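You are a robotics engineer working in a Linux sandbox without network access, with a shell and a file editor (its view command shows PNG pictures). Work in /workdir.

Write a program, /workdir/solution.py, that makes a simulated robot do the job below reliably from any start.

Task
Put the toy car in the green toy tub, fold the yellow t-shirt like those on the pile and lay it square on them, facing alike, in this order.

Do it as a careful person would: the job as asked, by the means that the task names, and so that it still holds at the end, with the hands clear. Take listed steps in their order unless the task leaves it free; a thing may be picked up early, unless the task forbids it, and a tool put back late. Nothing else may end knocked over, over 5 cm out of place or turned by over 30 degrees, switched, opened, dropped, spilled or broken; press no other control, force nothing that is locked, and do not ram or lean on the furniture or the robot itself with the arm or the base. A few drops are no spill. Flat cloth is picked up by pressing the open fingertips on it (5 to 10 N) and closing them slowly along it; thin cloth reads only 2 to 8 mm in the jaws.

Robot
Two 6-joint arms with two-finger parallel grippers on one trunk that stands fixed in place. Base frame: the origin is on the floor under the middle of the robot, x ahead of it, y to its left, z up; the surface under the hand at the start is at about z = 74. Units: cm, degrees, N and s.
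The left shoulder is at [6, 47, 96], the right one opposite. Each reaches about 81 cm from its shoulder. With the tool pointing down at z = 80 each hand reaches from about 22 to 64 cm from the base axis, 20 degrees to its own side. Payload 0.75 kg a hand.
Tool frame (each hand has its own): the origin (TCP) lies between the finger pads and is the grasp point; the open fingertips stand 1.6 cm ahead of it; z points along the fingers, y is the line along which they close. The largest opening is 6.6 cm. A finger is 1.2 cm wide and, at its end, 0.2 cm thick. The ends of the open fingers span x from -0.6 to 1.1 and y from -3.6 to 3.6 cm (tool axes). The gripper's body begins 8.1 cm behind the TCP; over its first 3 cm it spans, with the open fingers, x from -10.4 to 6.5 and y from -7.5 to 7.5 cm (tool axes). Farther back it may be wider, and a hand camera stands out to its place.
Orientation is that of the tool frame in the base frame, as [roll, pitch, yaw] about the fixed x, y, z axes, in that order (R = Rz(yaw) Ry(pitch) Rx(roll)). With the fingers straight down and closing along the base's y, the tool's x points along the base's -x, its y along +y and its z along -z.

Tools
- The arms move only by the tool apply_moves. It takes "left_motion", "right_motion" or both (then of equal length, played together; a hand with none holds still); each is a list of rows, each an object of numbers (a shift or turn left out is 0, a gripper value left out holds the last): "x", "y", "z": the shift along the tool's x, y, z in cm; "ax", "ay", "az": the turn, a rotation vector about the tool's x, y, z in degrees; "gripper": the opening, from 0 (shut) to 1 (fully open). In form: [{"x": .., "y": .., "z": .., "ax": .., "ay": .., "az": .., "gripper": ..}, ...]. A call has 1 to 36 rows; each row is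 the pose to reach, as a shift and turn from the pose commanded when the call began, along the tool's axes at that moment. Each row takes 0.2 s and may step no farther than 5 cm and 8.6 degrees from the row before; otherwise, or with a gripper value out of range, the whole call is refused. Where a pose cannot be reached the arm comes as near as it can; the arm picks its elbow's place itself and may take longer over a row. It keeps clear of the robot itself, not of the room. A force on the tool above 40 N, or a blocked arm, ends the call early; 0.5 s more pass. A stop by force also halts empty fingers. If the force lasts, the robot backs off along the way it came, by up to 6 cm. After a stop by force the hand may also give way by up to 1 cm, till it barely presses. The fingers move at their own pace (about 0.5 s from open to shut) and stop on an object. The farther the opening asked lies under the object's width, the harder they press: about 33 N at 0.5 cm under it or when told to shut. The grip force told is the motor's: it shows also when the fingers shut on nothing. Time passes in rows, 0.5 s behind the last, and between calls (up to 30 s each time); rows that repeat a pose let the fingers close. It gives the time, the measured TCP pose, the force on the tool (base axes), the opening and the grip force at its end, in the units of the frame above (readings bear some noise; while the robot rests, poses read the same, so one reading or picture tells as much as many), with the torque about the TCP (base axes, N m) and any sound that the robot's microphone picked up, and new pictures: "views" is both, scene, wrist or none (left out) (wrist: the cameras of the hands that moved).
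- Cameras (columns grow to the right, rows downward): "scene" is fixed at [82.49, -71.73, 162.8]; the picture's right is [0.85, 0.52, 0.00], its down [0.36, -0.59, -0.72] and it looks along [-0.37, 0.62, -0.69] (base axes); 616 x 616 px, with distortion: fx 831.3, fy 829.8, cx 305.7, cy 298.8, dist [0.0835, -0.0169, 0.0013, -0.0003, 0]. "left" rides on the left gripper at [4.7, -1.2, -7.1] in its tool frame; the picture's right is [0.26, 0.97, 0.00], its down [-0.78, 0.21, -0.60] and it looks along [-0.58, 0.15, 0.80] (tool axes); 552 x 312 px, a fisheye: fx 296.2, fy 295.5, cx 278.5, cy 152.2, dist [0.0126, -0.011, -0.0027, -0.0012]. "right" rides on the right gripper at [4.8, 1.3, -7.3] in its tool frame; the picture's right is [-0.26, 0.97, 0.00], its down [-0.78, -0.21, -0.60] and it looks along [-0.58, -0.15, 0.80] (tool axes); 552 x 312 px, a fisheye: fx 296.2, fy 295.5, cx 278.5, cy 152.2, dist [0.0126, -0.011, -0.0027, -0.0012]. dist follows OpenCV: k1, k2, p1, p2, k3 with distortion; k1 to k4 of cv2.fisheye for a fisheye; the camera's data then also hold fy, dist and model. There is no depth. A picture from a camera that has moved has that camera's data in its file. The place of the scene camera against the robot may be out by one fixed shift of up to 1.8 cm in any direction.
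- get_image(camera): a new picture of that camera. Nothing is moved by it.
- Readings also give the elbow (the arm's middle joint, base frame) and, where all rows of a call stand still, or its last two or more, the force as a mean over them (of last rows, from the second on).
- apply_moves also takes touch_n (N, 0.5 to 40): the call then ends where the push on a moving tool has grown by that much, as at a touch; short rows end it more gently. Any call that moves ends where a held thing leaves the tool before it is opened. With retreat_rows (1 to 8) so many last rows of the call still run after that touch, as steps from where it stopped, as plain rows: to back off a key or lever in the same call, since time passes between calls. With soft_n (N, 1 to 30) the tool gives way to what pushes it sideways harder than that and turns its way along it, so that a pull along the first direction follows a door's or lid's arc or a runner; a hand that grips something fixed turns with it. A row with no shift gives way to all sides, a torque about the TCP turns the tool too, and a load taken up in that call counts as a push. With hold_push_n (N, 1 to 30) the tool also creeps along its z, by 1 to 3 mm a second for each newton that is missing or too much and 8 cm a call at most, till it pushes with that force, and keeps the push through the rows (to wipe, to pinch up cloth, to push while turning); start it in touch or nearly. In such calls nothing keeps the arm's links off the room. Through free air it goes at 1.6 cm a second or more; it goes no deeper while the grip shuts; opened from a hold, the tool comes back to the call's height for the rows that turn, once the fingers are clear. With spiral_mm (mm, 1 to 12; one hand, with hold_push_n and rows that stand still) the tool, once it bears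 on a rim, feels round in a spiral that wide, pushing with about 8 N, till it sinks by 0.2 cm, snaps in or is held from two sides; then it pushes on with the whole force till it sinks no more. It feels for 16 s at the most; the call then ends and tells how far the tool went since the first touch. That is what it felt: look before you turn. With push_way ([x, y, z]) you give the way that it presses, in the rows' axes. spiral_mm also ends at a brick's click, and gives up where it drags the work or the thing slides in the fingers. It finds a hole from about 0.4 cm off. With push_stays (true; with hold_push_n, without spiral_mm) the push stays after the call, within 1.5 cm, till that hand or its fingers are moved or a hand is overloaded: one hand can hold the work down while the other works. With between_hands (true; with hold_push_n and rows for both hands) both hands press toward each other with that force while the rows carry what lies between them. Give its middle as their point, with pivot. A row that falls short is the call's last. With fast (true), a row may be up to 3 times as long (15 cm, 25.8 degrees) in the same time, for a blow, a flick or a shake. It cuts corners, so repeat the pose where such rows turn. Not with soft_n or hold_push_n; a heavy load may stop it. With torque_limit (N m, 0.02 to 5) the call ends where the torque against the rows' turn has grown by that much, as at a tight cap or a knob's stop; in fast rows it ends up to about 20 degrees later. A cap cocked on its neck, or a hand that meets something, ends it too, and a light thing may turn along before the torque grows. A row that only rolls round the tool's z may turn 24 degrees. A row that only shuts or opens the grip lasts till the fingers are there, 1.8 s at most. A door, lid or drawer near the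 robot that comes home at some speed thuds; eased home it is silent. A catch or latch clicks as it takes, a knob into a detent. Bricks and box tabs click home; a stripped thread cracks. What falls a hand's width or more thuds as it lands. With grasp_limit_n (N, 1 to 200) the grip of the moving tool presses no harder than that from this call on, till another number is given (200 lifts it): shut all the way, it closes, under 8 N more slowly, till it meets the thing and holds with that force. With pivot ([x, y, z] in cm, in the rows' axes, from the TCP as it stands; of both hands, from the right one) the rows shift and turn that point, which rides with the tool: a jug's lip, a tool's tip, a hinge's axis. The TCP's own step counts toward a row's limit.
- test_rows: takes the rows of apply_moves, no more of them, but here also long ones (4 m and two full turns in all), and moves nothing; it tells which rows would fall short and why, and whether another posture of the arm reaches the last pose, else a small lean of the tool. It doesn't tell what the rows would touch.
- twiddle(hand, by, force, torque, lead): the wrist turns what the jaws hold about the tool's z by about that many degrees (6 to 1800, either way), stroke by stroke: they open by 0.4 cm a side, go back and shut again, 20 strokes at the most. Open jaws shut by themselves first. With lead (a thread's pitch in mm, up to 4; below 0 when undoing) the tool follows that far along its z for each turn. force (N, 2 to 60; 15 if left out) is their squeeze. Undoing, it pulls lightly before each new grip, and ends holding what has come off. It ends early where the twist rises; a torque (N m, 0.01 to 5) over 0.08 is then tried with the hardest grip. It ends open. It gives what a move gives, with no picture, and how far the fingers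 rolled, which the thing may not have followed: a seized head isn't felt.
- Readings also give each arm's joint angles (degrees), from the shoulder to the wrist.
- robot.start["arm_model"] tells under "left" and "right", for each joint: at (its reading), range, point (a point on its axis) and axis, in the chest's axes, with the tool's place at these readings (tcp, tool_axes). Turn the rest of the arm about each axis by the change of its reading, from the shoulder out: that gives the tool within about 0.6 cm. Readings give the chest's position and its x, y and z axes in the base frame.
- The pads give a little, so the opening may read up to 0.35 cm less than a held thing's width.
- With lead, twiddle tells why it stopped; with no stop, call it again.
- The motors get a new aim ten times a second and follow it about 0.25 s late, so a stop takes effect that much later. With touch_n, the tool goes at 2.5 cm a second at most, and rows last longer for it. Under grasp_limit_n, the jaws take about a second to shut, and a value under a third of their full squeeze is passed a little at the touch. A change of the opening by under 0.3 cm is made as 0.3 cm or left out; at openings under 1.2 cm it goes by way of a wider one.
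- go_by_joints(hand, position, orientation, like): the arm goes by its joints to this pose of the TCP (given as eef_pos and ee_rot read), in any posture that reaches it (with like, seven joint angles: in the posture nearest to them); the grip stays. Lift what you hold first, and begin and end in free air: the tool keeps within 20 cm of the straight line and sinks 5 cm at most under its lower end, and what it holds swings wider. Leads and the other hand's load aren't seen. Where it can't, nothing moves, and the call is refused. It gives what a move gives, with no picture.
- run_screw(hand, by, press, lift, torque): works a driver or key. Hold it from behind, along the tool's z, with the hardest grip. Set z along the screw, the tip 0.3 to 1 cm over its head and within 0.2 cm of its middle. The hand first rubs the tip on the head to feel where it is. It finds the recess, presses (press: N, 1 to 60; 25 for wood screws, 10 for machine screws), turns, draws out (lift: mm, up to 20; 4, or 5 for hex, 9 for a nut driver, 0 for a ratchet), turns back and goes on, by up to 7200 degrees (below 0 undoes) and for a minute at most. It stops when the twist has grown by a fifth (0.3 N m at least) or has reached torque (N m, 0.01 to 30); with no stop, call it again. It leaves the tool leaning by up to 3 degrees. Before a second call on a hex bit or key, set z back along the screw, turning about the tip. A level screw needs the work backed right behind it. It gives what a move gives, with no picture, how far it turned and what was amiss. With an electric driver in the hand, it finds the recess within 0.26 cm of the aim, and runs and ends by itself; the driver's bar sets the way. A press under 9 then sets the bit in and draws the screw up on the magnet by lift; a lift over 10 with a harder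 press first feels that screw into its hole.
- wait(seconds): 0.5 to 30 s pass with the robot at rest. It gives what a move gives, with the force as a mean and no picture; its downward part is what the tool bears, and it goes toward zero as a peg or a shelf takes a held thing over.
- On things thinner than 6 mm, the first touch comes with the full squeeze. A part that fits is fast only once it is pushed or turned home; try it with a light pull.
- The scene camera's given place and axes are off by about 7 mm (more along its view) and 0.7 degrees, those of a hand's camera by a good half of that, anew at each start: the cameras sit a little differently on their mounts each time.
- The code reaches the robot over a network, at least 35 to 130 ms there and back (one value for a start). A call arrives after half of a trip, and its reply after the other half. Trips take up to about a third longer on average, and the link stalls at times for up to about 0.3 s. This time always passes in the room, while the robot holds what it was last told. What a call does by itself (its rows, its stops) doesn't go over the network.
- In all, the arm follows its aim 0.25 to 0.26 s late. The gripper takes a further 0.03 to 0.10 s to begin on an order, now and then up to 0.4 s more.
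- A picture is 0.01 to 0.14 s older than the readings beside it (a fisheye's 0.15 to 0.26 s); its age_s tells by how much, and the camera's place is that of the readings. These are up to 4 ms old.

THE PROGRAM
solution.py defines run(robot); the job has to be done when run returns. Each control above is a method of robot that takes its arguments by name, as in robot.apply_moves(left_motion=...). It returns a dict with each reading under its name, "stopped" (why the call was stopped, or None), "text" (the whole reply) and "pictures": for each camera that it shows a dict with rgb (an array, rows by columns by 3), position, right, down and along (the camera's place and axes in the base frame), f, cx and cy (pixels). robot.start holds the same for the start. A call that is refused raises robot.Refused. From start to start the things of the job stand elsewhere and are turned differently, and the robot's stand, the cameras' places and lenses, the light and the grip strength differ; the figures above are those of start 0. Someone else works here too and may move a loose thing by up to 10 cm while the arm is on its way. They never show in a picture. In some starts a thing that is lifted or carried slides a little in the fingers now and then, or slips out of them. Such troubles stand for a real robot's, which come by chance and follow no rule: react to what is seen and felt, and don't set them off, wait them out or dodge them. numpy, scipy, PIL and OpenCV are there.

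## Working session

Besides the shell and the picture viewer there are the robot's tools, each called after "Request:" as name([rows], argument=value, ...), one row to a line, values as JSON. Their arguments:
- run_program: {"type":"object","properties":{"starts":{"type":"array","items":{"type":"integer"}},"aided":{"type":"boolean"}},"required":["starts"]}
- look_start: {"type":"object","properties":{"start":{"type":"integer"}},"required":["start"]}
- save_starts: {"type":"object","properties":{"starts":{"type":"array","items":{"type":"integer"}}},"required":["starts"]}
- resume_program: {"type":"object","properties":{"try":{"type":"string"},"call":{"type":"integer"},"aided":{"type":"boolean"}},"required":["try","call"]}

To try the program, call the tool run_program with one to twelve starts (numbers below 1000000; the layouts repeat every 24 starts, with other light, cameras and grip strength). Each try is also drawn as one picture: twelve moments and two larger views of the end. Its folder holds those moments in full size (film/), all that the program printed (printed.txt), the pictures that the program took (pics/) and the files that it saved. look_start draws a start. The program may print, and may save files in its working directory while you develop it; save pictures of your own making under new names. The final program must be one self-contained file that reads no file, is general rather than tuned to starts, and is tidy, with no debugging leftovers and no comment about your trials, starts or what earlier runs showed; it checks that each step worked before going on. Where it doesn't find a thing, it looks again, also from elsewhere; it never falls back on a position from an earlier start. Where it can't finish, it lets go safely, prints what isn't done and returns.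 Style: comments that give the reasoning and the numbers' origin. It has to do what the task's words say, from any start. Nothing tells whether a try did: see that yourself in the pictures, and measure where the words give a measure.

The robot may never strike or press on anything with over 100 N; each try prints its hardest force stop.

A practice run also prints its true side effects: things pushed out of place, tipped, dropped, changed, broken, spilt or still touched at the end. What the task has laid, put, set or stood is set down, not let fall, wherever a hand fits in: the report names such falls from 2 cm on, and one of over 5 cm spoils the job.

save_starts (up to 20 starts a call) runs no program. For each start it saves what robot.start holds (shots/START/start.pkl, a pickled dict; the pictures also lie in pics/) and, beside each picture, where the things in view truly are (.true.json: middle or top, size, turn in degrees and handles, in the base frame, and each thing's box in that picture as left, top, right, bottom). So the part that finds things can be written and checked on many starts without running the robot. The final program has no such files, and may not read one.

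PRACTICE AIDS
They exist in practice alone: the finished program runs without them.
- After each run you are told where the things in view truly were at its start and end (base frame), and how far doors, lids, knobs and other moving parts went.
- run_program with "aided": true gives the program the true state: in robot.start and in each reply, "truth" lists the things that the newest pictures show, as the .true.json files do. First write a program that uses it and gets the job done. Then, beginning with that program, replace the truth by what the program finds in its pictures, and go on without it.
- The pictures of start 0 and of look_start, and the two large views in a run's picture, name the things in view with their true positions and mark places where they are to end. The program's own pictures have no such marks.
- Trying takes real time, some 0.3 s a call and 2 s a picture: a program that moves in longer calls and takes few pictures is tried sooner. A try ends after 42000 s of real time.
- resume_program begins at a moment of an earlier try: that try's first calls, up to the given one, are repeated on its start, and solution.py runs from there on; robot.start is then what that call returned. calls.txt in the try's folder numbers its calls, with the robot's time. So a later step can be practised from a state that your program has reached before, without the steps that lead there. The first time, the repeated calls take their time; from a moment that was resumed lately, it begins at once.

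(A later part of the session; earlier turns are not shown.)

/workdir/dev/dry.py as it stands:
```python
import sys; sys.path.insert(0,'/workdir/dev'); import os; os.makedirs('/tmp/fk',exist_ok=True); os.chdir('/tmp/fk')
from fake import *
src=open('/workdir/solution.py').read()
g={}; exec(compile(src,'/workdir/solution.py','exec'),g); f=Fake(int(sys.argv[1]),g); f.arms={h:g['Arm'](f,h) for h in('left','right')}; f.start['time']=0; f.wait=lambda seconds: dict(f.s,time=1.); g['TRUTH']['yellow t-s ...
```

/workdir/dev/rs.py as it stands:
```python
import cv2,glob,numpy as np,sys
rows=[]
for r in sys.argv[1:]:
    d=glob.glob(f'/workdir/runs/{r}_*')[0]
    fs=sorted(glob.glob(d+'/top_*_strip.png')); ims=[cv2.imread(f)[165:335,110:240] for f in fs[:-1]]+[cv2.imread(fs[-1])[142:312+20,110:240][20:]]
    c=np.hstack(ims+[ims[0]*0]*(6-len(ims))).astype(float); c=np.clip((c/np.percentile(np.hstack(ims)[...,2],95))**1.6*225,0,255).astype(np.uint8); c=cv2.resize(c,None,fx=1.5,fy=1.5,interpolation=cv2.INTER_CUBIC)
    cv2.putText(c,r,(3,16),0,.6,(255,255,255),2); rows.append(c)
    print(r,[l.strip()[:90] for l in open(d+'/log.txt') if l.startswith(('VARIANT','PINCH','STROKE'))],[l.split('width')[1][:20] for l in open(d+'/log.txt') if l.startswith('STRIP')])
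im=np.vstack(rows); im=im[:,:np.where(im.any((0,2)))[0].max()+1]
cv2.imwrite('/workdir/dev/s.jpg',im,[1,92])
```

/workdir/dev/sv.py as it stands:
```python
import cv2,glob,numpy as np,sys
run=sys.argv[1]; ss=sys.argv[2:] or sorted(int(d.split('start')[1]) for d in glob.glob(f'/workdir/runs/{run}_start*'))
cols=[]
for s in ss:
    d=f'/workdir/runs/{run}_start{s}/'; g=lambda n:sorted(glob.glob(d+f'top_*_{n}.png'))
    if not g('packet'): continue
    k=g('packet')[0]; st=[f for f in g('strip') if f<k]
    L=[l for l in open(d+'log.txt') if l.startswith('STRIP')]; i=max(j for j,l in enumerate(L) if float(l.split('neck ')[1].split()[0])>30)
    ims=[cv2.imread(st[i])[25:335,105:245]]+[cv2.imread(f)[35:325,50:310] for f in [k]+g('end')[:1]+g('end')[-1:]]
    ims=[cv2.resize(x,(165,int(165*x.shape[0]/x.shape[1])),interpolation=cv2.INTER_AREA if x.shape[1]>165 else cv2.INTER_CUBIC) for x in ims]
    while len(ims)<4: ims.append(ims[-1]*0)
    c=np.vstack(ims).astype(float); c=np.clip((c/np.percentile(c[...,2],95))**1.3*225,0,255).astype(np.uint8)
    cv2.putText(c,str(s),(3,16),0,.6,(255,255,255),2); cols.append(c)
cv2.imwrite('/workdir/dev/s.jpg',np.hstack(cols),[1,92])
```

```bash
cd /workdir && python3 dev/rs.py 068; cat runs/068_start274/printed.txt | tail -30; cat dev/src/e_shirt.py
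```

```text
068 ["VARIANT {'a': 3.5, 'b0': 6.5, 'b1': 0, 'z': 1.6, 'o': 3.0}", 'STROKE -10.56 6.5 1.3 1.71', 'STROKE -12.0 -6.5 1.3 1.72', 'PINCH 0.65 4.2'] [' [14.5, 15.8, 16.2, ', ' [13.4, 14.3, 14.9, ', ' [13.5, 14.1, 15.0, ', ' [13.5, 14.0, 14.9, ', ' [17.0, 17.4, 17.8, ']

# ---------------------------------------------------------------- the shirt

CLOTH = TABLE + 0.25        # top of the flat shirt
PLY = 0.08                  # what one ply adds to the opening of the shut jaws
# The flat shirt's outline as measured on it: `a` from the middle of the hem, `b` across.
SHIRT = mirrored([(0, 0), (0, 16.62), (26.4, 16.6), (24.9, 20.5), (34.3, 26.4), (39.85, 16.7),
                  (44.3, 6.3), (45.1, 5.45), (43.8, 2.9), (43.55, 0)])
SLEEVES = {-1: SHIRT[2:6], 1: SHIRT[14:18]}     # by side: -1 is right, 1 is left
COLLAR = SHIRT[6:14]
# The outline of a shirt of the pile, about its middle, with the collar at the far end.
FOLDED = mirrored([(-10.85, 0), (-10.65, 5.5), (-10.1, 7.7), (-9, 8.3), (0, 8.8), (8, 8.95), (9.15, 8.2),
                   (10, 6), (10.85, 5), (10.15, 3), (9.85, 0)])
STATIONS = np.arange(2.0, 41.0, 4.0)            # where along the shirt its side edges are measured


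def side_profile(edge, frame, side, stations):
    """How far out the cloth reaches on that side at each station; nan where it isn't seen."""
    points, normals = frame.local(edge[0]), edge[1] @ frame.axes.T
    points = points[(side * normals[:, 1] > 0.4) & (np.abs(points[:, 1]) < 32)]
    groups = [side * points[np.abs(points[:, 0] - a) < 2, 1] for a in stations]
    return np.array([np.percentile(group, 75) if len(group) > 3 else np.nan for group in groups])


def end_of(edge, frame, way, across=(0, 7)):
    """Where the cloth ends toward `way` (1 far, -1 near) in a band of |b|; nan if it isn't seen."""
    points, normals = frame.local(edge[0]), edge[1] @ frame.axes.T
    band = (np.abs(points[:, 1]) >= across[0]) & (np.abs(points[:, 1]) <= across[1])
    ends = points[(way * normals[:, 0] > 0.5) & band & (np.abs(points[:, 0] - 22) < 45), 0]
    return float(np.median(ends)) if len(ends) > 5 else np.nan


def centred(edge, frame, stations):
    """The frame moved onto the line midway between the two side edges."""
    for _ in range(2):
        middle = (side_profile(edge, frame, 1, stations) - side_profile(edge, frame, -1, stations)) / 2
        seen = np.isfinite(middle)
        if seen.sum() >= 3:
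            slope, offset = theilslopes(middle[seen], stations[seen])[:2]
            frame = frame.moved(0, offset, np.degrees(np.arctan(slope)))
    return frame


def enclosing(points, yaw):
    """The smallest rectangle about the points that lies within 40 degrees of `yaw`: the frame
    at its middle, its length and its width."""
    def box(frame):
        low, high = np.percentile(frame.local(points), [0.5, 99.5], axis=0)     # without strays
        return frame.moved(*(low + high) / 2), *(high - low)

    return min((box(Frame([0, 0], yaw + turn)) for turn in np.arange(-40, 40, 0.5)), key=lambda b: b[1] * b[2])


def rolled(pose):
    """By how many degrees the line of the jaws is off the level."""
    return np.degrees(np.arcsin(pose[1][2, 1]))


class ShirtJob:
    """Folds the shirt and lays it on the pile."""

    MARGIN = 0.8    # the outer fingertip stands this far inside the edge; both have to be on cloth
    REACH = 69.0    # how far from the shoulder the leaning hand can pinch on the table
    SPINE = 12.0    # the packet is turned over about a line this far left of the pile's middle:
                    # half a shirt's width, and 3 for it to rise to the pile's top
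    GRIP = 11.6     # it is held this far from its near end, which is half its length
    ROLL = 55.0     # rolled any farther, the gripper's body would touch the table
    LEAN = 20.0     # leaning any farther while it rolls, the wrist would pass its stretched posture

    def __init__(self, arm, scene, shirt, views):
        self.arm, self.scene, self.shirt, self.views = arm, scene, shirt, views
        self.outline = SHIRT        # the part of the outline that still lies as it is known
        self.pile = self.pile_view = self.right_fold = self.edge = None

    def fold(self):
        self.find_pile()
        self.fold_side(-1)
        self.draw_near()
        self.fold_side(1)
        self.fold_hem()

    def lay(self):
        self.find_pile()
        self.put_on_pile()
        self.square_up()

    def distance(self, point):
        """How far from the shoulder the point lies, seen from above."""
        return np.linalg.norm((point - self.arm.shoulder)[:2])

    # -- looking

    def find_pile(self):
        """The pile's frame: at its middle, `a` toward the collar."""
        self.pile_view = self.scene.picture()
        frame, view = PILE.locate(self.arm, [self.pile_view, self.arm.picture()] + self.views, 44)
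        edge = seen_edge([view], "blue", PILE.height)
        # The collar's end is hollow: its tips stand 0.8 beyond the back of the neck.
        hollow = [end_of(edge, frame, way, (3.5, 6)) - end_of(edge, frame, way, (0, 2.5)) for way in (1, -1)]
        self.pile = register(FOLDED, edge, frame.moved(0, 0, 0 if sum(hollow) > 0 else 180), 3.0)[0]
        self.arm.obstacles[PILE] = self.pile
        log('PILE', self.pile.origin, self.pile.yaw, 0, np.array(hollow)); dev_truth('folded blue t-shirt')  #DEV
        dev_top('pile', view, self.pile, (-17, 17, -17, 17), PILE.height, .1, MARKS)  #DEV

    def look_at(self, a, b, distance=50.0):
        return self.arm.look(self.shirt.at(a, b), self.shirt.yaw, distance, 12)

    def track(self, *views):
        """Follow the shirt's sliding. Returns its seen edge."""
        edge = seen_edge(views, "yellow", CLOTH + 0.1)
        fit = register(self.outline, edge, self.shirt)
        if fit[1] < 0.4:            # someone may have moved it, by up to 10 cm
            fit = max([fit] + [register(self.outline, edge, self.shirt.moved(*7 * heading(way)[:2]))
                               for way in range(0, 360, 45)], key=lambda fit: fit[1])
        self.shirt = fit[0]
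        log('TRACK', self.shirt.origin, self.shirt.yaw, fit[1]); dev_truth('yellow t-shirt', self.shirt)  #DEV
        return edge

    # -- handling cloth

    def set_on(self, point, yaw, opening, force, roll=0.0):
        """Press the open fingertips on the cloth, the jaws closing across the azimuth `yaw`."""
        arm = self.arm
        tip, axes = arm.level_stance(point + 0.4 * UP, yaw, roll)
        arm.travel(arm.raised((tip, axes), tip[2] + 4), opening=opening)
        arm.move((tip + 0.3 * UP, axes), step=2, rest=1)
        aim = tip + 0.3 * UP + arm.shortfall(tip) * [1, 1, 0]
        # The push builds up with a time constant of about a second, and not while the jaws shut.
        arm.move((aim, axes), rest=9, **arm.pushing(force))

    def holds(self):
        """Empty jaws read 0, and each ply of cloth in them 0.08."""
        return self.arm.opening() > PLY

    def pinch(self, point, yaw, opening, plies=4, force=6, roll=0.0):
        """Pinch up a ridge; one of the shirt's back and front puts four plies in the jaws.
        Returns where the fingertips stood, or None."""
        arm = self.arm
        self.set_on(point, yaw, opening, force, roll)
        if not arm.stay(6, opening=0, grasp_limit_n=30, **arm.pushing(force)):
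            arm.stay(4)             # the rising ridge can be taken for a lost grip, which ends the call
        return self.lift(plies)

    def scoop_point(self, edge):
        """Where the jaws' middle is when the lower fingertip, 3.5 from it, is on the table 1.2
        outside the left edge that the frame `edge` lies on."""
        roll = np.radians(self.ROLL)
        return edge.at(0, 1.2 - 3.5 * np.cos(roll), TABLE + 3.5 * np.sin(roll))

    def scoop(self, edge, depth, plies):
        """Slide the lower finger `depth` under that edge and shut the jaws. Unlike a pinch, this
        hardly shifts the layers. Returns as `pinch`."""
        arm = self.arm
        self.set_on(self.scoop_point(edge), edge.yaw, JAWS, 3, -self.ROLL)
        # An aim 0.3 under the touch keeps the fingertip just on the table.
        tip, axes = np.append(arm.goal()[0][:2], arm.pose()[0][2] - 0.3), arm.goal()[1]
        lower = -np.sign(axes[2, 1]) * axes[:, 1]
        arm.move((tip, axes), step=0.4, rest=1)
        tip = tip - (1.2 + depth) * edge.left
        for _ in range(7):          # a fingertip that bears on the table sticks: ease it off until it slides
            arm.move((tip, axes), step=0.7)
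            log('LOW', edge.local(arm.pose()[0] + 3.5 * lower))  #DEV
            if edge.local(arm.pose()[0] + 3.5 * lower)[1] < 1.0 - depth:
                break
            tip = tip + 0.3 * UP
        # The hand makes up for most of the lower finger's travel, lest that finger plough the cloth up.
        for opening in np.linspace(JAWS, 0, 7)[1:]:
            shift = 0.7 * (JAWS - opening) / 2 * lower + 0.1 * UP
            arm.move((tip + shift, axes), opening=opening, grasp_limit_n=30)
        arm.stay(3, opening=0, grasp_limit_n=30)
        return self.lift(plies)

    def lift(self, plies):
        """Lift the shut jaws a little, and let go again if they hold fewer than `plies`."""
        arm = self.arm
        tip, axes = arm.pose()[0], arm.goal()[1]
        arm.move((np.append(arm.goal()[0][:2], tip[2] + 1.5), axes), step=1)
        for _ in range(2):          # jaws that dragged on the table stop short of their 30 N: shut them anew
            if arm.squeeze() < (15 if plies < 7 else 10):       # a whole packet may fall apart meanwhile
                arm.stay(1, opening=0.55)
                arm.stay(2, opening=0)
        log('PINCH', arm.opening(), arm.squeeze())  #DEV
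        if arm.opening() > (plies - 0.7) * PLY:
            return tip
        self.let_go(4.0)
        return None

    def lead(self, poses, step=2.0, turn=7.0):
        """Lead the held cloth through the poses. Returns whether it is still held."""
        for _ in range(3):
            if self.arm.move(*poses, step=step, turn=turn) or not self.holds():
                break
            here = self.arm.pose()[0]
            nearest = int(np.argmin([np.linalg.norm(tip - here) for tip, _ in poses]))
            poses = poses[min(nearest + 1, len(poses) - 1):]
        return self.holds()

    def let_go(self, opening=3.0):
        """Open, and draw the fingers off along their length."""
        arm = self.arm
        arm.stay(3, opening=opening)
        tip, axes = arm.goal()
        way = [arm.tilted(tip - back * axes[:, 2] + up * UP, axes, 58.5)[1] for back, up in ((4, 0), (4, 4))]
        arm.move(*[pose for pose in way if pose], step=2)

    def slide(self, wanted, touch, turn, force=4):
        """Press the open fingertips on the point `touch` (a, b, height) of the shirt and slide
        it along the table into the frame `wanted`. The jaws close across its azimuth plus `turn`."""
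        arm, frame = self.arm, self.shirt
        self.set_on(frame.at(*touch), frame.yaw + turn, JAWS, force)
        grip = frame.local(arm.pose()[0])
        slack = arm.goal()[0] - frame.at(*grip)
        shift, swing = wanted.origin - frame.origin, wrap(wanted.yaw - frame.yaw)
        frames = [Frame(frame.origin + shift * t, frame.yaw + swing * t) for t in np.linspace(0, 1, 5)[1:]]
        way = [arm.level_stance(place.at(*grip) + slack, place.yaw + turn) for place in frames]
        arm.move(*way, step=1.2, turn=3, rest=1, **arm.pushing(force))
        tip, axes = arm.goal()
        log('short', arm.shortfall(wanted.at(*grip)))  #DEV
        arm.move((tip + arm.shortfall(wanted.at(*grip)) * [1, 1, 0], axes), step=0.6, rest=1, **arm.pushing(force))
        arm.move(arm.raised((arm.pose()[0], axes), TABLE + 7), step=1.5)
        self.shirt = wanted

    def stroke(self, frame, way, height, opening=JAWS):
        """Draw the fingertips, side by side and `height` over the table, from the frame's origin
        to `way` on its left."""
        def pose(b, up):
            return self.arm.level_stance(frame.at(0, b, TABLE + height + up), frame.yaw + 90)

        self.arm.travel(pose(0, 4.5), opening=opening)
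        self.arm.move(pose(0, 2), step=1.5, rest=1)
        sag = np.clip(self.arm.shortfall(pose(0, 2)[0])[2], -0.3, 1.5)
        self.arm.move(pose(0, sag), step=1.0, rest=1)
        log('STROKE', self.pile.local(frame.origin)[0], way, height + sag, self.arm.pose()[0][2] - TABLE)  #DEV
        self.arm.move(pose(way, sag), step=0.8)
        self.arm.move(pose(way, 5.5), step=1.5)

    def turn_over(self, start, end, height, yaws, roll):
        """The poses of an arch from `start` to `end`. The hand rolls over with the flap, or the
        cloth beyond the pinch would stay doubled back; a higher arch would lift the crease."""
        return [self.arm.stance(start + (end - start) * t + UP * height * min(1, 1.15 * np.sin(np.pi * t)),
                                yaws[0] + (yaws[1] - yaws[0]) * t, roll * min(1, 1.3 * t))
                for t in np.linspace(0, 1, 13)[2:]]

    # -- folding

    def fold_side(self, side):
        """Turn the hem's corner over, then lead the sleeve across, which takes the side along.
        Each look shows which of the two still lies out."""
        corner_tries = sleeve_tries = 0
        for _ in range(9):
            views = [self.look_at(19, 4 if side < 0 else 0)]
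            profile = side_profile(self.track(*views), self.shirt, side, STATIONS)
            if sleeve_tries and np.isnan(profile[6:]).sum() > 1:        # a finger hides the sleeve
                views.append(self.look_at(32, side * 15, 38))
                profile = side_profile(self.track(*views), self.shirt, side, STATIONS)
            hem, sleeve = np.nanmax([0, *profile[:2]]), np.nanmax([0, *profile[6:]])
            log('PROFILE', side, profile.round(1).tolist()); dev_top('side%d' % side, views[0], self.shirt)  #DEV
            self.outline = SHIRT[6:] if side < 0 else np.vstack([self.right_fold, COLLAR])
            # Folded parts end at 9, unfolded ones at 16.6 and 26. A narrow pinch creases the cloth
            # least but may take its upper ply alone, so each further try is wider.
            if hem > 12.5 or not corner_tries:
                edge = hem if 12.5 < hem < 15.5 else SHIRT[-2, 1]
                self.turn_corner(side, edge, min(JAWS, 4.5 + 0.7 * corner_tries))
                corner_tries += 1
            elif not 0 < sleeve < 15 or not sleeve_tries:
                self.turn_sleeve(side, views[0], min(JAWS, 3.5 + 0.7 * sleeve_tries))
                sleeve_tries += 1
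            else:
                break
        else:
            raise Unfinished("the shirt's %s side could not be folded" % ("left" if side > 0 else "right"))
        if side < 0:
            seen = np.isfinite(profile)
            self.right_fold = np.vstack([(0, 0), (0, 1 - profile[seen][0]), np.c_[STATIONS, -profile][seen]])
            self.outline = np.vstack([self.right_fold, SHIRT[6:]])
< truncated lines 277-288 >
...ld[2, 1] - 7.2, 0, 1.2) / 2
            inner = SHIRT[-2, 1] - self.MARGIN - opening
            end = shirt.at(a - pull, side * (2 * crease - inner), TABLE + 3)
            self.lead(self.turn_over(start, end, 3, (shirt.yaw, shirt.yaw), side * 60), step=1.5)
            self.let_go()

    def turn_sleeve(self, side, overview, opening):
        """Pinch the cuff near its upper corner and lead it to its mirror image across the crease."""
        edge = self.track(overview, self.look_at(32, side * 15, 38))
        sleeve = register(SLEEVES[side], edge, self.shirt)[0]
        log('SLEEVE', self.shirt.local(sleeve.at(30, side * 23)), sleeve.yaw - self.shirt.yaw)  #DEV
        low, high = np.abs(SHIRT[3:5])
        for along in np.arange(0.8, 0.35, -0.05):       # nearer the armpit if the arm is too short
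            cuff = Frame(low + along * (high - low), azimuth(high - low))
            grasp, inner = cuff.at(0, -self.MARGIN - opening / 2), cuff.at(0, -self.MARGIN - opening)
            point = sleeve.at(grasp[0], side * grasp[1])
            if self.distance(point) < self.REACH + 1:
                break
        log('ALONG', along, np.linalg.norm((point - self.arm.shoulder)[:2]))  #DEV
        start = self.pinch(point, sleeve.yaw + side * cuff.yaw, opening)
        if start is not None:
            # The creases lie half the pile's width out. The left flap has the right one to climb
            # over, so it is led farther across, and a little toward the collar against its slack.
            crease, pull = (9.35, -0.3) if side < 0 else (8.95, 0.4)
            end = self.shirt.at(inner[0] + pull, side * (2 * crease - inner[1]), TABLE + 3.6)
            yaws = self.shirt.yaw + side * cuff.yaw * np.array([1, -1])
            self.lead(self.turn_over(start, end, 0.23 * np.linalg.norm(end - start), yaws, side * 60))
            self.let_go()

    def draw_near(self):
        """Slide the shirt to the right until its left cuff is in reach, or the pile is near.
        The hand draws at the folded edge, level with the shirt's middle: pushed cloth buckles."""
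        for _ in range(2):
            cuff = (self.shirt.at(32, 22) - self.arm.shoulder)[:2]
            needed = cuff[1] - np.sqrt(max(self.REACH ** 2 - cuff[0] ** 2, 0))
            corners = self.shirt.local([self.pile.at(a, b) for a, b in FOLDED])
            room = -corners[:, 1].max() - PILE.width / 2 - 3.5
            log('DRAG needed', needed, 'room', room)  #DEV
            way = min(needed, room)
            if way < 2.5:
                return
            self.slide(Frame(self.shirt.origin - [0, way], self.shirt.yaw), (21.2, -6.5, CLOTH), 90)
            self.track(self.look_at(19, 4))

    def measure_strip(self):
        """Put the shirt's frame on the axis of the folded strip. Returns how far off its neck is."""
        view = self.look_at(17, 0)
        edge = seen_edge([view], "yellow", CLOTH + 0.2)
        strip = centred(edge, self.shirt, STATIONS)
        hem, neck = end_of(edge, strip, -1, (0, 4)), end_of(edge, strip, 1, (0, 3))
        if np.isnan(hem + neck):
            raise Unfinished("the ends of the folded strip were not seen")
        self.shirt = strip.moved(hem, 0)
        log('STRIP', self.shirt.origin, strip.yaw, 'neck', neck - hem, 'width', (side_profile(edge, self.shirt, 1, STATIONS) + side_profile(edge, self.shirt, -1, STATIONS)).round(1).tolist()); dev_top('strip', view, self.shirt); dev_truth('yellow t-shirt', self.shirt)  #DEV
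        return neck - hem

    def fold_hem(self):
        """Lead the hem up to the collar. The shirt's frame then lies at the packet's middle."""
        # The jaws close along the strip, the outer fingertip 0.9 beyond the hem: so they take
        # both flaps with the body, and leave no loose end.
        opening, bite, plies = 5.4, 1.8, 6
        plies = P['plies']  #DEV
        for _ in range(6):
            neck, strip = self.measure_strip(), self.shirt
            if neck < 30:           # the strip is 43.5 long, the packet half of that
                self.shirt = strip.moved(neck / 2, 0)
                return
            crowded = STAND[0] + 10.1 - strip.at(bite, 0)[0]        # room for the gripper's body
            if crowded > 0:
                self.slide(strip.moved(crowded + 1, 0), (30, 0, TABLE + 1), 0)
                continue
            start = self.pinch(strip.at(bite, 0), strip.yaw + 90, opening, plies, 7, -5)
            if start is not None:
                # The pinch stops 7.6 short of its mirror image: the sweep takes the hem 6 farther,
                # and it has to end under the collar so that it doesn't show.
                self.turn_hem(strip, strip.local(start)[0], neck - bite - 7.6)
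            opening, bite, plies = JAWS, bite + 0.7, 4
        raise Unfinished("the hem could not be folded up")

    def turn_hem(self, strip, start, goal):
        """Lead the held hem along the strip in a high arch, from which it hangs straight."""
        def pose(a, height, most=70):
            """The fingers point back along the trailing cloth as far as the reach allows. They turn
            about the hem's own line alone: any twist flips one of its corners over."""
            tip = strip.at(a, 0, TABLE + height)
            turns = (tool(strip.yaw + 90, 0, roll) for roll in range(most, -62, -2))
            return next(((tip, axes) for axes in turns if self.arm.reaches(tip, axes)), None)

        span = goal - start
        # The arch rises 12 over a ramp up to the packet's top, and never lifts more cloth than it has passed.
        arch = [pose(start + span * t, 0.3 + 3.7 * t + min(12 * min(1, 1.3 * np.sin(np.pi * t)), t * span),
                     int(70 * min(1, 5 * t))) for t in np.linspace(0, 1, 17)[1:]]
        arch = [step for step in arch + [pose(goal, 3)] if step]
        log('ARCH', [(round(np.degrees(np.arctan2(-w[1][:, 2] @ strip.ahead, -w[1][2, 2]))), round(np.degrees(np.arcsin(-w[1][2, 0]))), round(np.degrees(np.arcsin(-w[1][:, 0] @ strip.ahead)))) for w in [self.arm.goal()] + arch[1::2]])  #DEV
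        self.lead(arch, step=1.5)
        # The pinched ridge would fall back on itself, so the opening fingers sweep it on forward.
        self.arm.move(pose(goal + 1.2, 3) or arch[-1], opening=3.0, step=0.6, rest=1)
        sweep = [pose(goal + a, height) for a, height in ((3, 3), (4.5, 3), (6, 3), (7, 8))]
        log('SWEEP', [bool(x) for x in sweep], len(arch))  #DEV
        self.arm.move(*[step for step in sweep if step], step=1.2)

    # -- laying on the pile

    def measure_packet(self, height):
        """Find the folded shirt: its frame then lies at its middle. Returns its length and width."""
        view = self.arm.look(self.shirt.at(0, 0, height), self.shirt.yaw, 44, 5)
        self.edge = seen_edge([view], "yellow", height)
        points = self.edge[0][np.linalg.norm(self.edge[0] - self.shirt.origin, axis=1) < 28]
        if len(points) < 100:
            raise Unfinished("the folded shirt was lost from sight")
        self.shirt, length, width = enclosing(points, self.shirt.yaw)
        log('PACKET', self.shirt.origin, self.shirt.yaw, 'size', length, width); dev_truth('yellow t-shirt', self.shirt)  #DEV
        dev_top('laid' if height > TABLE + 3 else 'packet', view, self.shirt, (-18, 18, -18, 18), height, .1)  #DEV
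        return length, width

    def lean_of(self, pose, frame):
        """By how many degrees the fingers point along the frame."""
        return np.degrees(np.arcsin(pose[1][:, 2] @ frame.ahead))

    def swung(self, angle):
        """The pile's frame, turned about the middle of the spine."""
        return self.pile.moved(0, self.SPINE, angle).moved(0, -self.SPINE)

    def left_page(self):
        """The frame beside the pile from which a turn about the spine brings the packet onto it.
        It is swung toward the robot if the hand would else have to lean too far at its left edge."""
        for angle in range(0, 17, 2):
            page = self.swung(angle).moved(0, 2 * self.SPINE)
            pose = self.arm.level_stance(self.scoop_point(page.moved(0, 9)), page.yaw, -self.ROLL)
            if self.lean_of(pose, page) < self.LEAN - 1:
                break
        log('SWING', angle, self.lean_of(pose, page))  #DEV
        return page

    def line_up(self):
        """Slide the packet until it lies beside the pile, like the left page of an open book.
        Returns its length and width."""
        for tries_left in (3, 2, 1, 0):
            length, width = self.measure_packet(TABLE + 1)
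            if self.scene.picture().shows_moved("blue", self.pile_view):
                log('PILE MOVED')  #DEV
                self.find_pile()
            wanted = self.left_page().moved(length / 2 + FOLDED[0, 0], 0)       # the near ends agree
            off, turn = wanted.local(self.shirt.origin), wrap(self.shirt.yaw - wanted.yaw)
            log('LINE', off, turn)  #DEV
            # The hand makes up for an error across, but the trailing edge keeps one along.
            if not tries_left or (np.all(np.abs(off) < [0.8, 2.0]) and abs(turn) < 3):
                return length, width
            self.slide(wanted, (-4.5, 0, TABLE + 1.2), 0)

    def put_on_pile(self):
        """Take the packet by the middle of its left edge, where it has eight plies, and turn it over."""
        for depth in (1.5, 2.5, 3.0, 3.5):      # the deeper the grip, the more it creases
            length, width = self.line_up()
            along = self.GRIP - length / 2
            out = np.nanmin([width / 2, *side_profile(self.edge, self.shirt, 1, [along])])
            log('OUT', out, width / 2)  #DEV
            start = self.scoop(self.shirt.moved(along, out), depth, 7 if depth < 3 else 4)
            if start is not None and self.page_turn(start):
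                return
        raise Unfinished("the folded shirt could not be taken up")

    def page_turn(self, start):
        """Turn the packet, taken up at `start`, over onto the pile. Returns whether it got there."""
        arm, pile = self.arm, self.pile
        swing, offset = wrap(self.shirt.yaw - pile.yaw), self.shirt.local(start)[1]
        (a, b), along = self.swung(swing).local(start), FOLDED[0, 0] + self.GRIP
        # A lean that the reach asked for is kept, or the packet would be twisted in its plane.
        lean = min(self.LEAN, self.lean_of(arm.goal(), self.shirt))

        def pose(frame, across, height, roll=self.ROLL):
            tip = frame.at(along, across, TABLE + height)
            # Fingers that can't roll so far out press the cloth down on the pile, so they stay higher.
            lost = abs(roll - rolled(arm.stance(tip, frame.yaw, roll, lean, 8)))
            return arm.stance(tip + 1.3 * lost / self.ROLL * UP, frame.yaw, roll, lean, 8)

        # Dragged by its edge the packet turns 2 degrees to the left; a hand that has to tilt to
        # reach the far side of the pile turns it to the right by about that tilt, and draws it on.
        last = pose(pile, -offset - 0.7, 8.5)
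        tilt = self.lean_of(last, pile) - lean
        target = pile.moved(-0.1 * tilt, 0, 0.9 * tilt - 2)
        # Going 2.2 too far and back unrolls the edge, but only fingers that lie flat push it back.
        flat = np.clip((rolled(last) - 25) / 20, 0, 1)
        far = -offset - 0.2 - 0.85 * flat
        # The arch stays lower than the packet is wide: hanging free, its flaps would fall open.
        way = [pose(self.swung(swing * share).moved((a - along) * share, 0), b - gone, height, roll)
               for share, gone, height, roll in ((1, 0, 4.5, -40), (2 / 3, 4, 8.5, 10), (1 / 3, 12, 10.5, self.ROLL))]
        way += [pose(target, *mark) for mark in ((6, 12.5), (-1, 12), (far, 8.8), (far + 2.2 * flat, 7.5))]
        log('BIAS', tilt, 0.9 * tilt - 2)  #DEV
        log('ROLLS', [round(np.degrees(np.arcsin(w[1][2, 1]))) for w in way], 'lean', lean, 'offset', offset)  #DEV
        log('TWIST', round(pile.yaw), [round(np.degrees(np.arctan2(w[1][:, 2] @ pile.ahead, -w[1][:, 0] @ pile.ahead))) for w in [arm.goal()] + way], 'yaw', [round(np.degrees(np.arcsin(w[1][:, 1] @ pile.ahead))) for w in [arm.goal()] + way], 'swing', swing)  #DEV
        arrived = self.lead(way, step=1.5) or pile.local(arm.pose()[0])[1] < 0
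        log('END off', pile.local(arm.pose()[0]), arm.pose()[0][2] - TABLE, arm.opening())  #DEV
        # The lower finger stays where it is as the jaws open, lest it drag the lower half out.
        tip, axes = arm.goal()
        tip = tip + 1.6 * np.sign(axes[2, 1]) * axes[:, 1]
        arm.move((tip, axes), opening=4.0, step=1.2, rest=2)
        arm.move(*[arm.raised((tip - out * pile.left, axes), tip[2] + up) for out, up in ((3, 0.5), (4, 6))],
                 step=1.5)
        return arrived

    def square_up(self):
        """The grip leaves the upper half dented and a little to the left of the lower one.
        Stroke it to the right until its shoulders lie over the pile's, and check the result."""
        pile, (half_length, half_width) = self.pile, FOLDED.max(0)
        height, before = 5.6, np.inf            # 1.4 over the pile's top, the fingers just take hold
        for strokes in range(5):
            self.shirt = pile
            length, width = self.measure_packet(TABLE + 5.2)    # it is widest 1 over the pile's top
            # Only the left edge tells where the upper half lies: on the right, the lower half may
            # peep out or the shoulder be tucked under.
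            near, off = np.nan_to_num(side_profile(self.edge, pile, 1, [-7, 7]) - half_width)
            left, right = (side_profile(self.edge, pile, side, [-7, -3.5, 0, 3.5, 7]) - half_width for side in (1, -1))  #DEV
            view = self.arm.picture(); log('RESULT', pile.local(self.shirt.origin), 'size', length, width, left, right)  #DEV
            dev_top('end', view, pile, (-18, 18, -18, 18), TABLE + 5.2, .1, MARKS)  #DEV
            # A stroke moves the shoulders by about 0.6. The first also smooths, so it may overshoot.
            if strokes == 4 or off < (0.5 if strokes else -0.5):
                break
            if before - off < 0.25:             # the last one hardly touched
                height = max(height - 0.5, 4.8)
            # Stroke nearer the end that lies farther off. Strokes over 3 long wrinkle the cloth.
            along = np.clip(3 * (off - near) - 2, -4, 2.5)
            self.stroke(pile.moved(along, -5), -np.clip(1.8 + 0.7 * off, 1.5, 2.8), height)
            before = off
        corners = pile.local([self.shirt.at(a * length / 2, b * width / 2) for a in (-1, 1) for b in (-1, 1)])
        worst = np.abs(np.abs(corners) - [half_length, half_width]).max()
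        report = "is folded to %.1f x %.1f cm and lies within %.1f cm of the pile's edges" % (length, width, worst)
        if max(worst, abs(length - 2 * half_length), abs(width - 2 * half_width)) > 2.5:    # the task's measure
            raise Unfinished("it " + report)
        print("The shirt %s." % report)
```

View /workdir/dev/s.jpg

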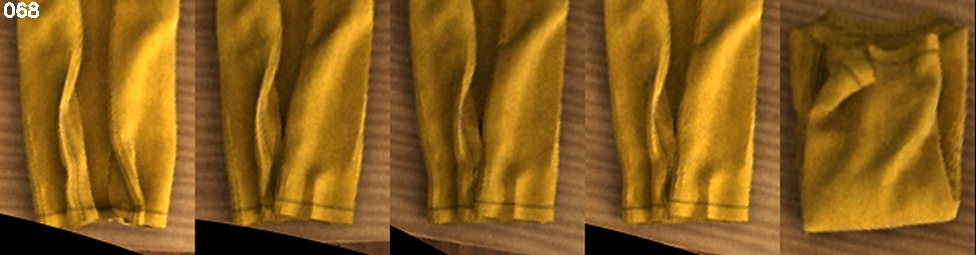

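```bash
cd /workdir && sed -n 272,292p dev/src/e_shirt.py; cat dev/rs.py; cat dev/xr.py; cat dev/src/z_dev.py; cat dev/src/f_run.py
```

```text
        if side < 0:
            seen = np.isfinite(profile)
            self.right_fold = np.vstack([(0, 0), (0, 1 - profile[seen][0]), np.c_[STATIONS, -profile][seen]])
            self.outline = np.vstack([self.right_fold, SHIRT[6:]])

    def turn_corner(self, side, edge, opening):
        """Turn the corner of the hem, which reaches out to `edge`, onto the back."""
        shirt = self.shirt
        # The flap is drawn a little toward the hem so that it lies flat. Any more pulls a waist
        # in at the armpit, and sooner on the left side, which is folded second.
        a, pull = (5.0, 1.0) if side < 0 else (6.0, 0.4)
        start = self.pinch(shirt.at(a, side * (edge - self.MARGIN - opening / 2)), shirt.yaw, opening)
        if start is not None:
            # The inner fingertip's place is mirrored about 8, since so narrow a flap springs back by 1.
            # The flaps have to meet, so the left one makes up for a right fold that lies over 7.2 out.
            crease = 8.0 if side < 0 else 8.0 - np.clip(-self.right_fold[2, 1] - 7.2, 0, 1.2) / 2
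            inner = SHIRT[-2, 1] - self.MARGIN - opening
            end = shirt.at(a - pull, side * (2 * crease - inner), TABLE + 3)
            self.lead(self.turn_over(start, end, 3, (shirt.yaw, shirt.yaw), side * 60), step=1.5)
            self.let_go()

import cv2,glob,numpy as np,sys
rows=[]
for r in sys.argv[1:]:
    d=glob.glob(f'/workdir/runs/{r}_*')[0]
    fs=sorted(glob.glob(d+'/top_*_strip.png')); ims=[cv2.imread(f)[165:335,110:240] for f in fs[:-1]]+[cv2.imread(fs[-1])[142:312+20,110:240][20:]]
    c=np.hstack(ims+[ims[0]*0]*(6-len(ims))).astype(float); c=np.clip((c/np.percentile(np.hstack(ims)[...,2],95))**1.6*225,0,255).astype(np.uint8); c=cv2.resize(c,None,fx=1.5,fy=1.5,interpolation=cv2.INTER_CUBIC)
    cv2.putText(c,r,(3,16),0,.6,(255,255,255),2); rows.append(c)
    print(r,[l.strip()[:90] for l in open(d+'/log.txt') if l.startswith(('VARIANT','PINCH','STROKE'))],[l.split('width')[1][:20] for l in open(d+'/log.txt') if l.startswith('STRIP')])
im=np.vstack(rows); im=im[:,:np.where(im.any((0,2)))[0].max()+1]
cv2.imwrite('/workdir/dev/s.jpg',im,[1,92])
"""xr.py run start call exp V : builds an experiment for resume_program, state taken from that try's log"""
import sys,glob,pickle,base64,re,os
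run,start,call,exp,V=sys.argv[1:6]; call=int(call)
first=pickle.load(open(f'/workdir/shots/{int(start)%24}/start.pkl','rb'))
first={k:v for k,v in first.items() if k!='pictures'}|{'pictures':{c:{'position':list(map(float,p['position']))} for c,p in first['pictures'].items()}}
log=open(f'/workdir/runs/{run}_start{start}/log.txt').read()
fault=[float(x) for x in re.search(r'CALIB \[[^\]]*\] \[([^\]]*)\]',log).group(1).split()]
st=dict(first=first,fault=dict(right=fault,left=[0]*15),size=None)
for l in log.split('\n'):
    m=re.match(r'(\d+) \w+<',l)
    if m and int(m[1])>call: break
    n=[float(x) for x in re.findall(r'-?\d+\.?\d*',l)]
    if l.startswith('PILE'): st['pile']=n[:3]
    if l.startswith(('TRACK','STRIP','PACKET')): st['shirt']=n[:3]
    if l.startswith('PACKET'): st['size']=n[3:5]
print(st['pile'],st['shirt'],st['size'])
src=''.join(open(f).read() for f in sorted(glob.glob('/workdir/dev/src/*.py')))+'\nV = '+V+'\nSIZE = %r\nSTATE = %r\n'%(st['size'],base64.b64encode(pickle.dumps(st,2)))+open('/workdir/dev/x/base.py').read()+open('/workdir/dev/x/'+exp+'.py').read()
compile(src,'s','exec'); open('/workdir/solution.py','w').write(src)
os.system(f'python3 /workdir/dev/dry.py {int(start)%24}')

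# ---------------------------------------------------------------- dev only
import pickle, sys
_F = open('log.txt', 'w'); TRUTH = {}; LOG = []; NOW = [0.]
def log(*a): print(*[np.round(x, 2) if isinstance(x, (float, np.floating, np.ndarray)) else x for x in a], file=_F, flush=True)
def take(r):
    for t in r.get('truth') or []: TRUTH[t['name']] = t
def dev_call(arm, pose, options):
    r = arm.reply; h = arm.side; take(r); NOW[0] = r['time']; LOG.append(0)
    f = sys._getframe(1); names = []
    while f and len(names) < 2:
        if f.f_code.co_name not in ('send', 'move', '<genexpr>', 'stay', 'travel'): names.append(f.f_code.co_name)
        f = f.f_back
    log(len(LOG), '<'.join(names), h[0], r['time'], np.round(pose[0], 1), 'err', np.round(arm.reading()[0] - pose[0], 1), 'F', r[h + '_force'], 'op', r[h + '_opening'], r[h + '_grasp_force'],
        (r['stopped'] or '')[:80], 'REACH' if 'out of reach' in r['text'] else '')
def dev_picture(arm, r): take(r); LOG.append(0)
def dev_top(name, view, frame, box=(-6, 50, -28, 28), z=74.5, res=.16, marks=()):
    A, B = np.meshgrid(np.arange(box[1], box[0], -res), np.arange(box[3], box[2], -res), indexing='ij')
    P = np.dstack([frame.origin + np.dstack([A, B]) @ frame.axes, np.full(A.shape, z)])
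    im = np.ascontiguousarray(cv2.remap(view.rgb, view.pixels(P), None, cv2.INTER_CUBIC)[..., ::-1])
    for a, b in marks: cv2.circle(im, (int((box[3] - b) / res), int((box[1] - a) / res)), 1, (255, 0, 255), -1)
    cv2.imwrite('top_%03d_%s.png' % (len(LOG), name), im)
def dev_truth(name, frame=None):
    t = TRUTH.get(name)
    if t: log('  TRUTH', name, {k: v for k, v in t.items() if k not in ('name', 'box', 'foot_top_z')})
    if t and frame is not None and 'neck' in t: log('  TRUTH local', 'neck', frame.local(t['neck']), 'own', frame.local(t.get('own_corners', t['corners'])).round(1).tolist())
def dev_side(name, v, point, radius):
    pos, ax = v.camera(); f = unit(point - pos); rt = unit(np.cross(f, UP)); dn = np.cross(f, rt); u, w = np.meshgrid(*[np.linspace(-radius, radius, 300)] * 2)
    cv2.imwrite('top_%03d_%s.png' % (len(LOG), name), cv2.remap(v.rgb, v.pixels(point + u[..., None] * rt + w[..., None] * dn), None, cv2.INTER_CUBIC)[..., ::-1])
CAMS = []
def dev_snap(name, point, radius):
    for c in CAMS: dev_side(name, c.picture(), point, radius)
MARKS = np.vstack([np.linspace(p, q, 4) for p, q in zip(FOLDED, FOLDED[1:])])
P = {}
def dev_start(robot):
    take(robot.start); g = np.random.default_rng(int(robot.start['pictures']['scene']['rgb'].sum()) % 100003 + SEED)
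    U = lambda a, b: round(float(g.uniform(a, b)), 2); C = lambda *v: v[int(g.integers(len(v)))]
    Q = dev_params(U, C); P.update(Q); log('PARAMS', Q)
SEED = 0
ARMS = []
def dev_watch(strip):
    left = ARMS[0]; where = strip.at(18, 30, 89); f = unit(strip.at(24, 0, 79) - where); sight = unit(-left.lens); off = np.degrees(np.arctan2(-sight[0], sight[2]))
    left.travel(left.tilted(where, tool(azimuth(f), np.degrees(np.arccos(-f[2])) - off))[1], opening=JAWS)
def dev_hem(strip):
    dev_side('hem', ARMS[0].picture(), strip.at(strip.local(RIGHT[0].pose()[0])[0] - 2, 0, 80), 13)
RIGHT = []
def dev_turn(pile):
    arm = RIGHT[0]; t, ax = arm.pose(); g = arm.goal()[1]
    log('AT', pile.local(t), t[2] - TABLE, 'a-axis in tool', ax.T @ pile.ahead, 'asked', g.T @ pile.ahead)
    v = ARMS[0].picture(); dev_top('obs', v, pile.moved(0, 10), (-24, 24, -24, 24), TABLE + 2, .16, MARKS - [0, 10]); dev_side('side', v, pile.at(0, 10, 78), 22)
def dev_params(U, C): return dict(plies=C(6, 20, 20))

def dev_tip_car(arm, scene, way):
    job = CarJob(arm, scene); b = scene.picture(); tub, view = TUB.locate(arm, [b], 30); car, seen = CAR.locate(arm, [view, b], 22)
    pick, place = job.plan(car, tub)
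    if not job.pick_up(job.hover(pick, 6.0), 3.1): return
    opts = [(r, car.at(0, 0, TABLE + h), spin(car.ahead, s * r) @ pick[1]) for r, h in ((75, 5.2),) for s in (way, -way)]
    o = next((o for o in opts if arm.reaches(*o[1:])), None); log('TIP', o and o[0])
    if o: arm.move((o[1] + 5 * UP, o[2]), o[1:], step=1.5)
    else: arm.move(pick, step=1)
    t, ax = arm.goal(); arm.move((t + 1.0 * np.sign(ax[2, 1]) * ax[:, 1] * bool(o), ax), opening=4.6, rest=3); t, ax = arm.goal(); arm.move((t - 5 * ax[:, 2] + UP, ax), (t - 5 * ax[:, 2] + 8 * UP, ax), step=1.5)


# ---------------------------------------------------------------- the job

def calibration_views(left, right, shirt):
    """Views of the shirt from many sides: a joint's offset shows only if they differ in its angle."""
    stops = {right: ((20, 0, 0, 48, 15), (28, 10, 35, 36, 30), (12, -10, 80, 36, 5), (30, -16, -35, 32, 5)),
             left: ((14, 10, -75, 38, 25), (28, 18, -25, 34, 10))}
    views = []
    for arm, other in ((right, None), (left, right)):
        if other:
            other.park()
        views += [arm.look(shirt.at(a, b), shirt.yaw + turn, distance, slant)
                  for a, b, turn, distance, slant in stops[arm]]
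    return views


def survey(robot, left, right, scene):
    """Find the flat shirt, and use its known outline to calibrate both arms and the cameras.

    Returns the shirt's frame and the views.
    """
    views = [owner.view(robot.start) for owner in (scene, left, right)]
    for place in search_places(right):
        plan = whole_table(views, "yellow", CLOTH, 1.0)
        if (plan.votes > 0).sum() > 400:        # a quarter of the flat shirt
            shirt = plan.best_match(SHIRT)
            views += calibration_views(left, right, shirt)
            shirt, misfits = calibrate(views, SHIRT, shirt, CLOTH)
            log('CALIB', np.round(misfits, 1), right.fault.round(1), shirt.origin, shirt.yaw); dev_truth('yellow t-shirt', shirt)  #DEV
            if np.median(misfits) < 2:          # a true fit leaves about half a pixel
                return shirt, views
            left.fault, right.fault, scene.fault = (0 * owner.fault for owner in (left, right, scene))
        left.park()
        views = [scene.picture(), right.look(np.append(place, CLOTH), 0, 50)]
    raise Unfinished("the flat shirt was not found")


def run(robot):
    dev_start(robot)  #DEV
    left, right, scene = Arm(robot, "left"), Arm(robot, "right"), SceneCamera(robot)
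    CAMS.append(scene); ARMS.append(left); RIGHT.append(right)  #DEV
    left_to_do = "putting the car in the tub, folding the shirt and laying it on the pile"
    try:
        shirt, views = survey(robot, left, right, scene)
        right.obstacles[TUB] = CarJob(left, scene).run()
        left_to_do = "folding the shirt and laying it on the pile"
        left.park()
        job = ShirtJob(right, scene, shirt, views)
        job.fold()
        left_to_do = "laying the folded shirt square on the pile"
        job.lay()
    except (Unfinished, robot.Refused) as trouble:
        print("Not done: %s (%s)" % (left_to_do, trouble))
        log('NOT DONE', trouble)  #DEV
    for arm in (right, left):
        try:
            arm.park()
        except (Unfinished, robot.Refused) as trouble:
            print("The %s hand could not be moved clear (%s)" % (arm.side, trouble))
```

```bash
cd /workdir && python3 dev/sv.py 067; grep -h PINCH runs/067_start27{1,4}/log.txt
```

```text
PINCH 0.31 29.9
PINCH 0.31 32.5
PINCH 0.31 32.9
PINCH 0.31 33.0
PINCH 0.36 33.0
PINCH 0.42 33.1
PINCH 0.78 24.5
PINCH 0.32 31.3
PINCH 0.32 30.8
PINCH 0.32 31.0
PINCH 0.32 31.0
PINCH 0.25 31.0
PINCH 0.31 30.7
PINCH 0.67 25.4
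```

View /workdir/dev/s.jpg

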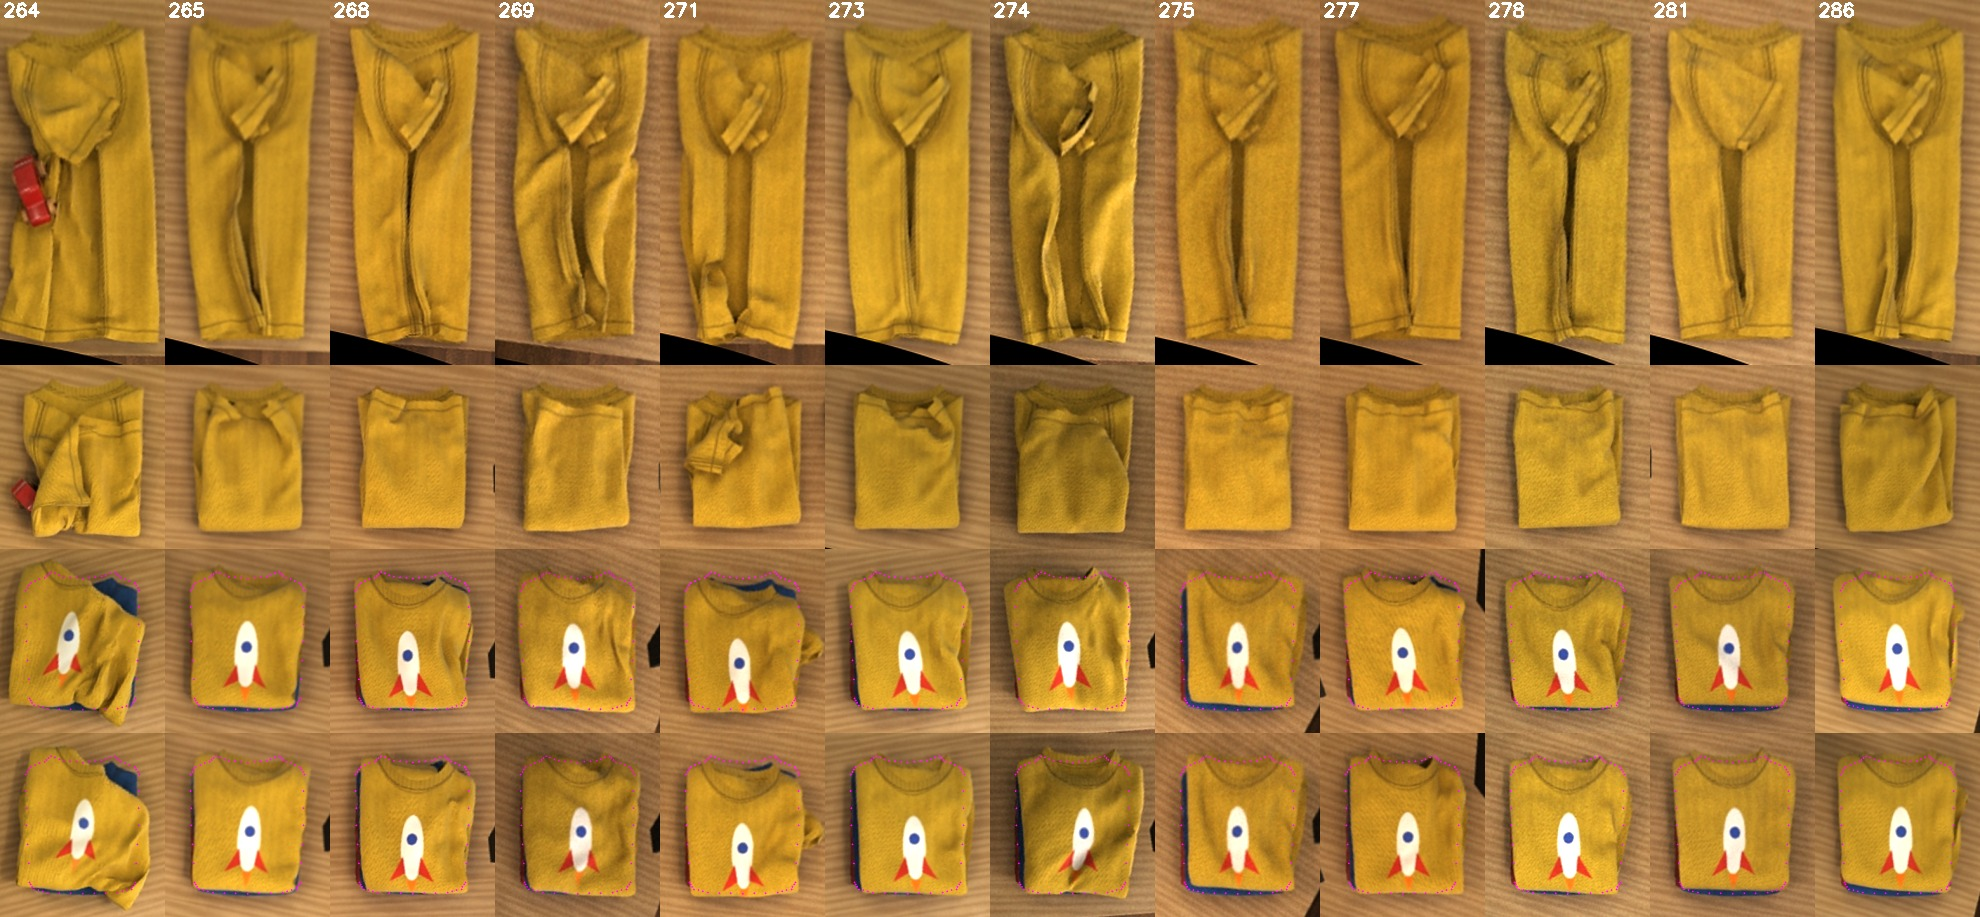

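```bash
cd /workdir && python3 dev/xr.py 067 274 120 r1 "dict(a=3.0,b0=5.5,b1=1.0,z=1.6,o=3.0)" | tail -3
```

```text
dry 58
[45.99, -66.81, -4.37] [34.66, -32.84, 1.54] None
```

Request:
resume_program(try="067_start274", call=120, aided=true)

```text
start 274: the program ran to its end; ended at 301 s after 34 calls; force stops 0; side effects: none; picture: runs/069_start274/film.png
truly, at the start (base frame, cm): toy car middle [38.5, 15.0, 76.2], turned -146.0 degrees; toy tub top [54.1, 12.2, 74.4], turned -96.0 degrees; yellow t-shirt middle [59.9, -24.9, 74.2], its own corners (two of the hem, then the upper outer ends) [[38.7, -44.0, 74.2], [35.1, -10.9, 74.2], [68.6, 1.4, 74.3], [74.1, -48.8, 74.3]], the middle of its top edge [80.1, -22.7, 74.2], 100% lying open; green toy tub middle [54.1, 12.2, 76.2], turned -96.0 degrees
truly, at the end (base frame, cm): toy car middle [53.5, 12.4, 76.6], turned -96.0 degrees; toy tub top [54.1, 12.2, 74.4], turned -96.0 degrees; yellow t-shirt middle [62.2, -32.4, 75.4], its own corners (two of the hem, then the upper outer ends) [[70.9, -30.8, 74.7], [70.0, -28.3, 76.5], [66.3, -35.9, 75.7], [68.5, -30.8, 75.0]], the middle of its top edge [74.5, -31.4, 74.2], 28% lying open; green toy tub middle [54.1, 12.2, 76.2], turned -96.0 degrees
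```

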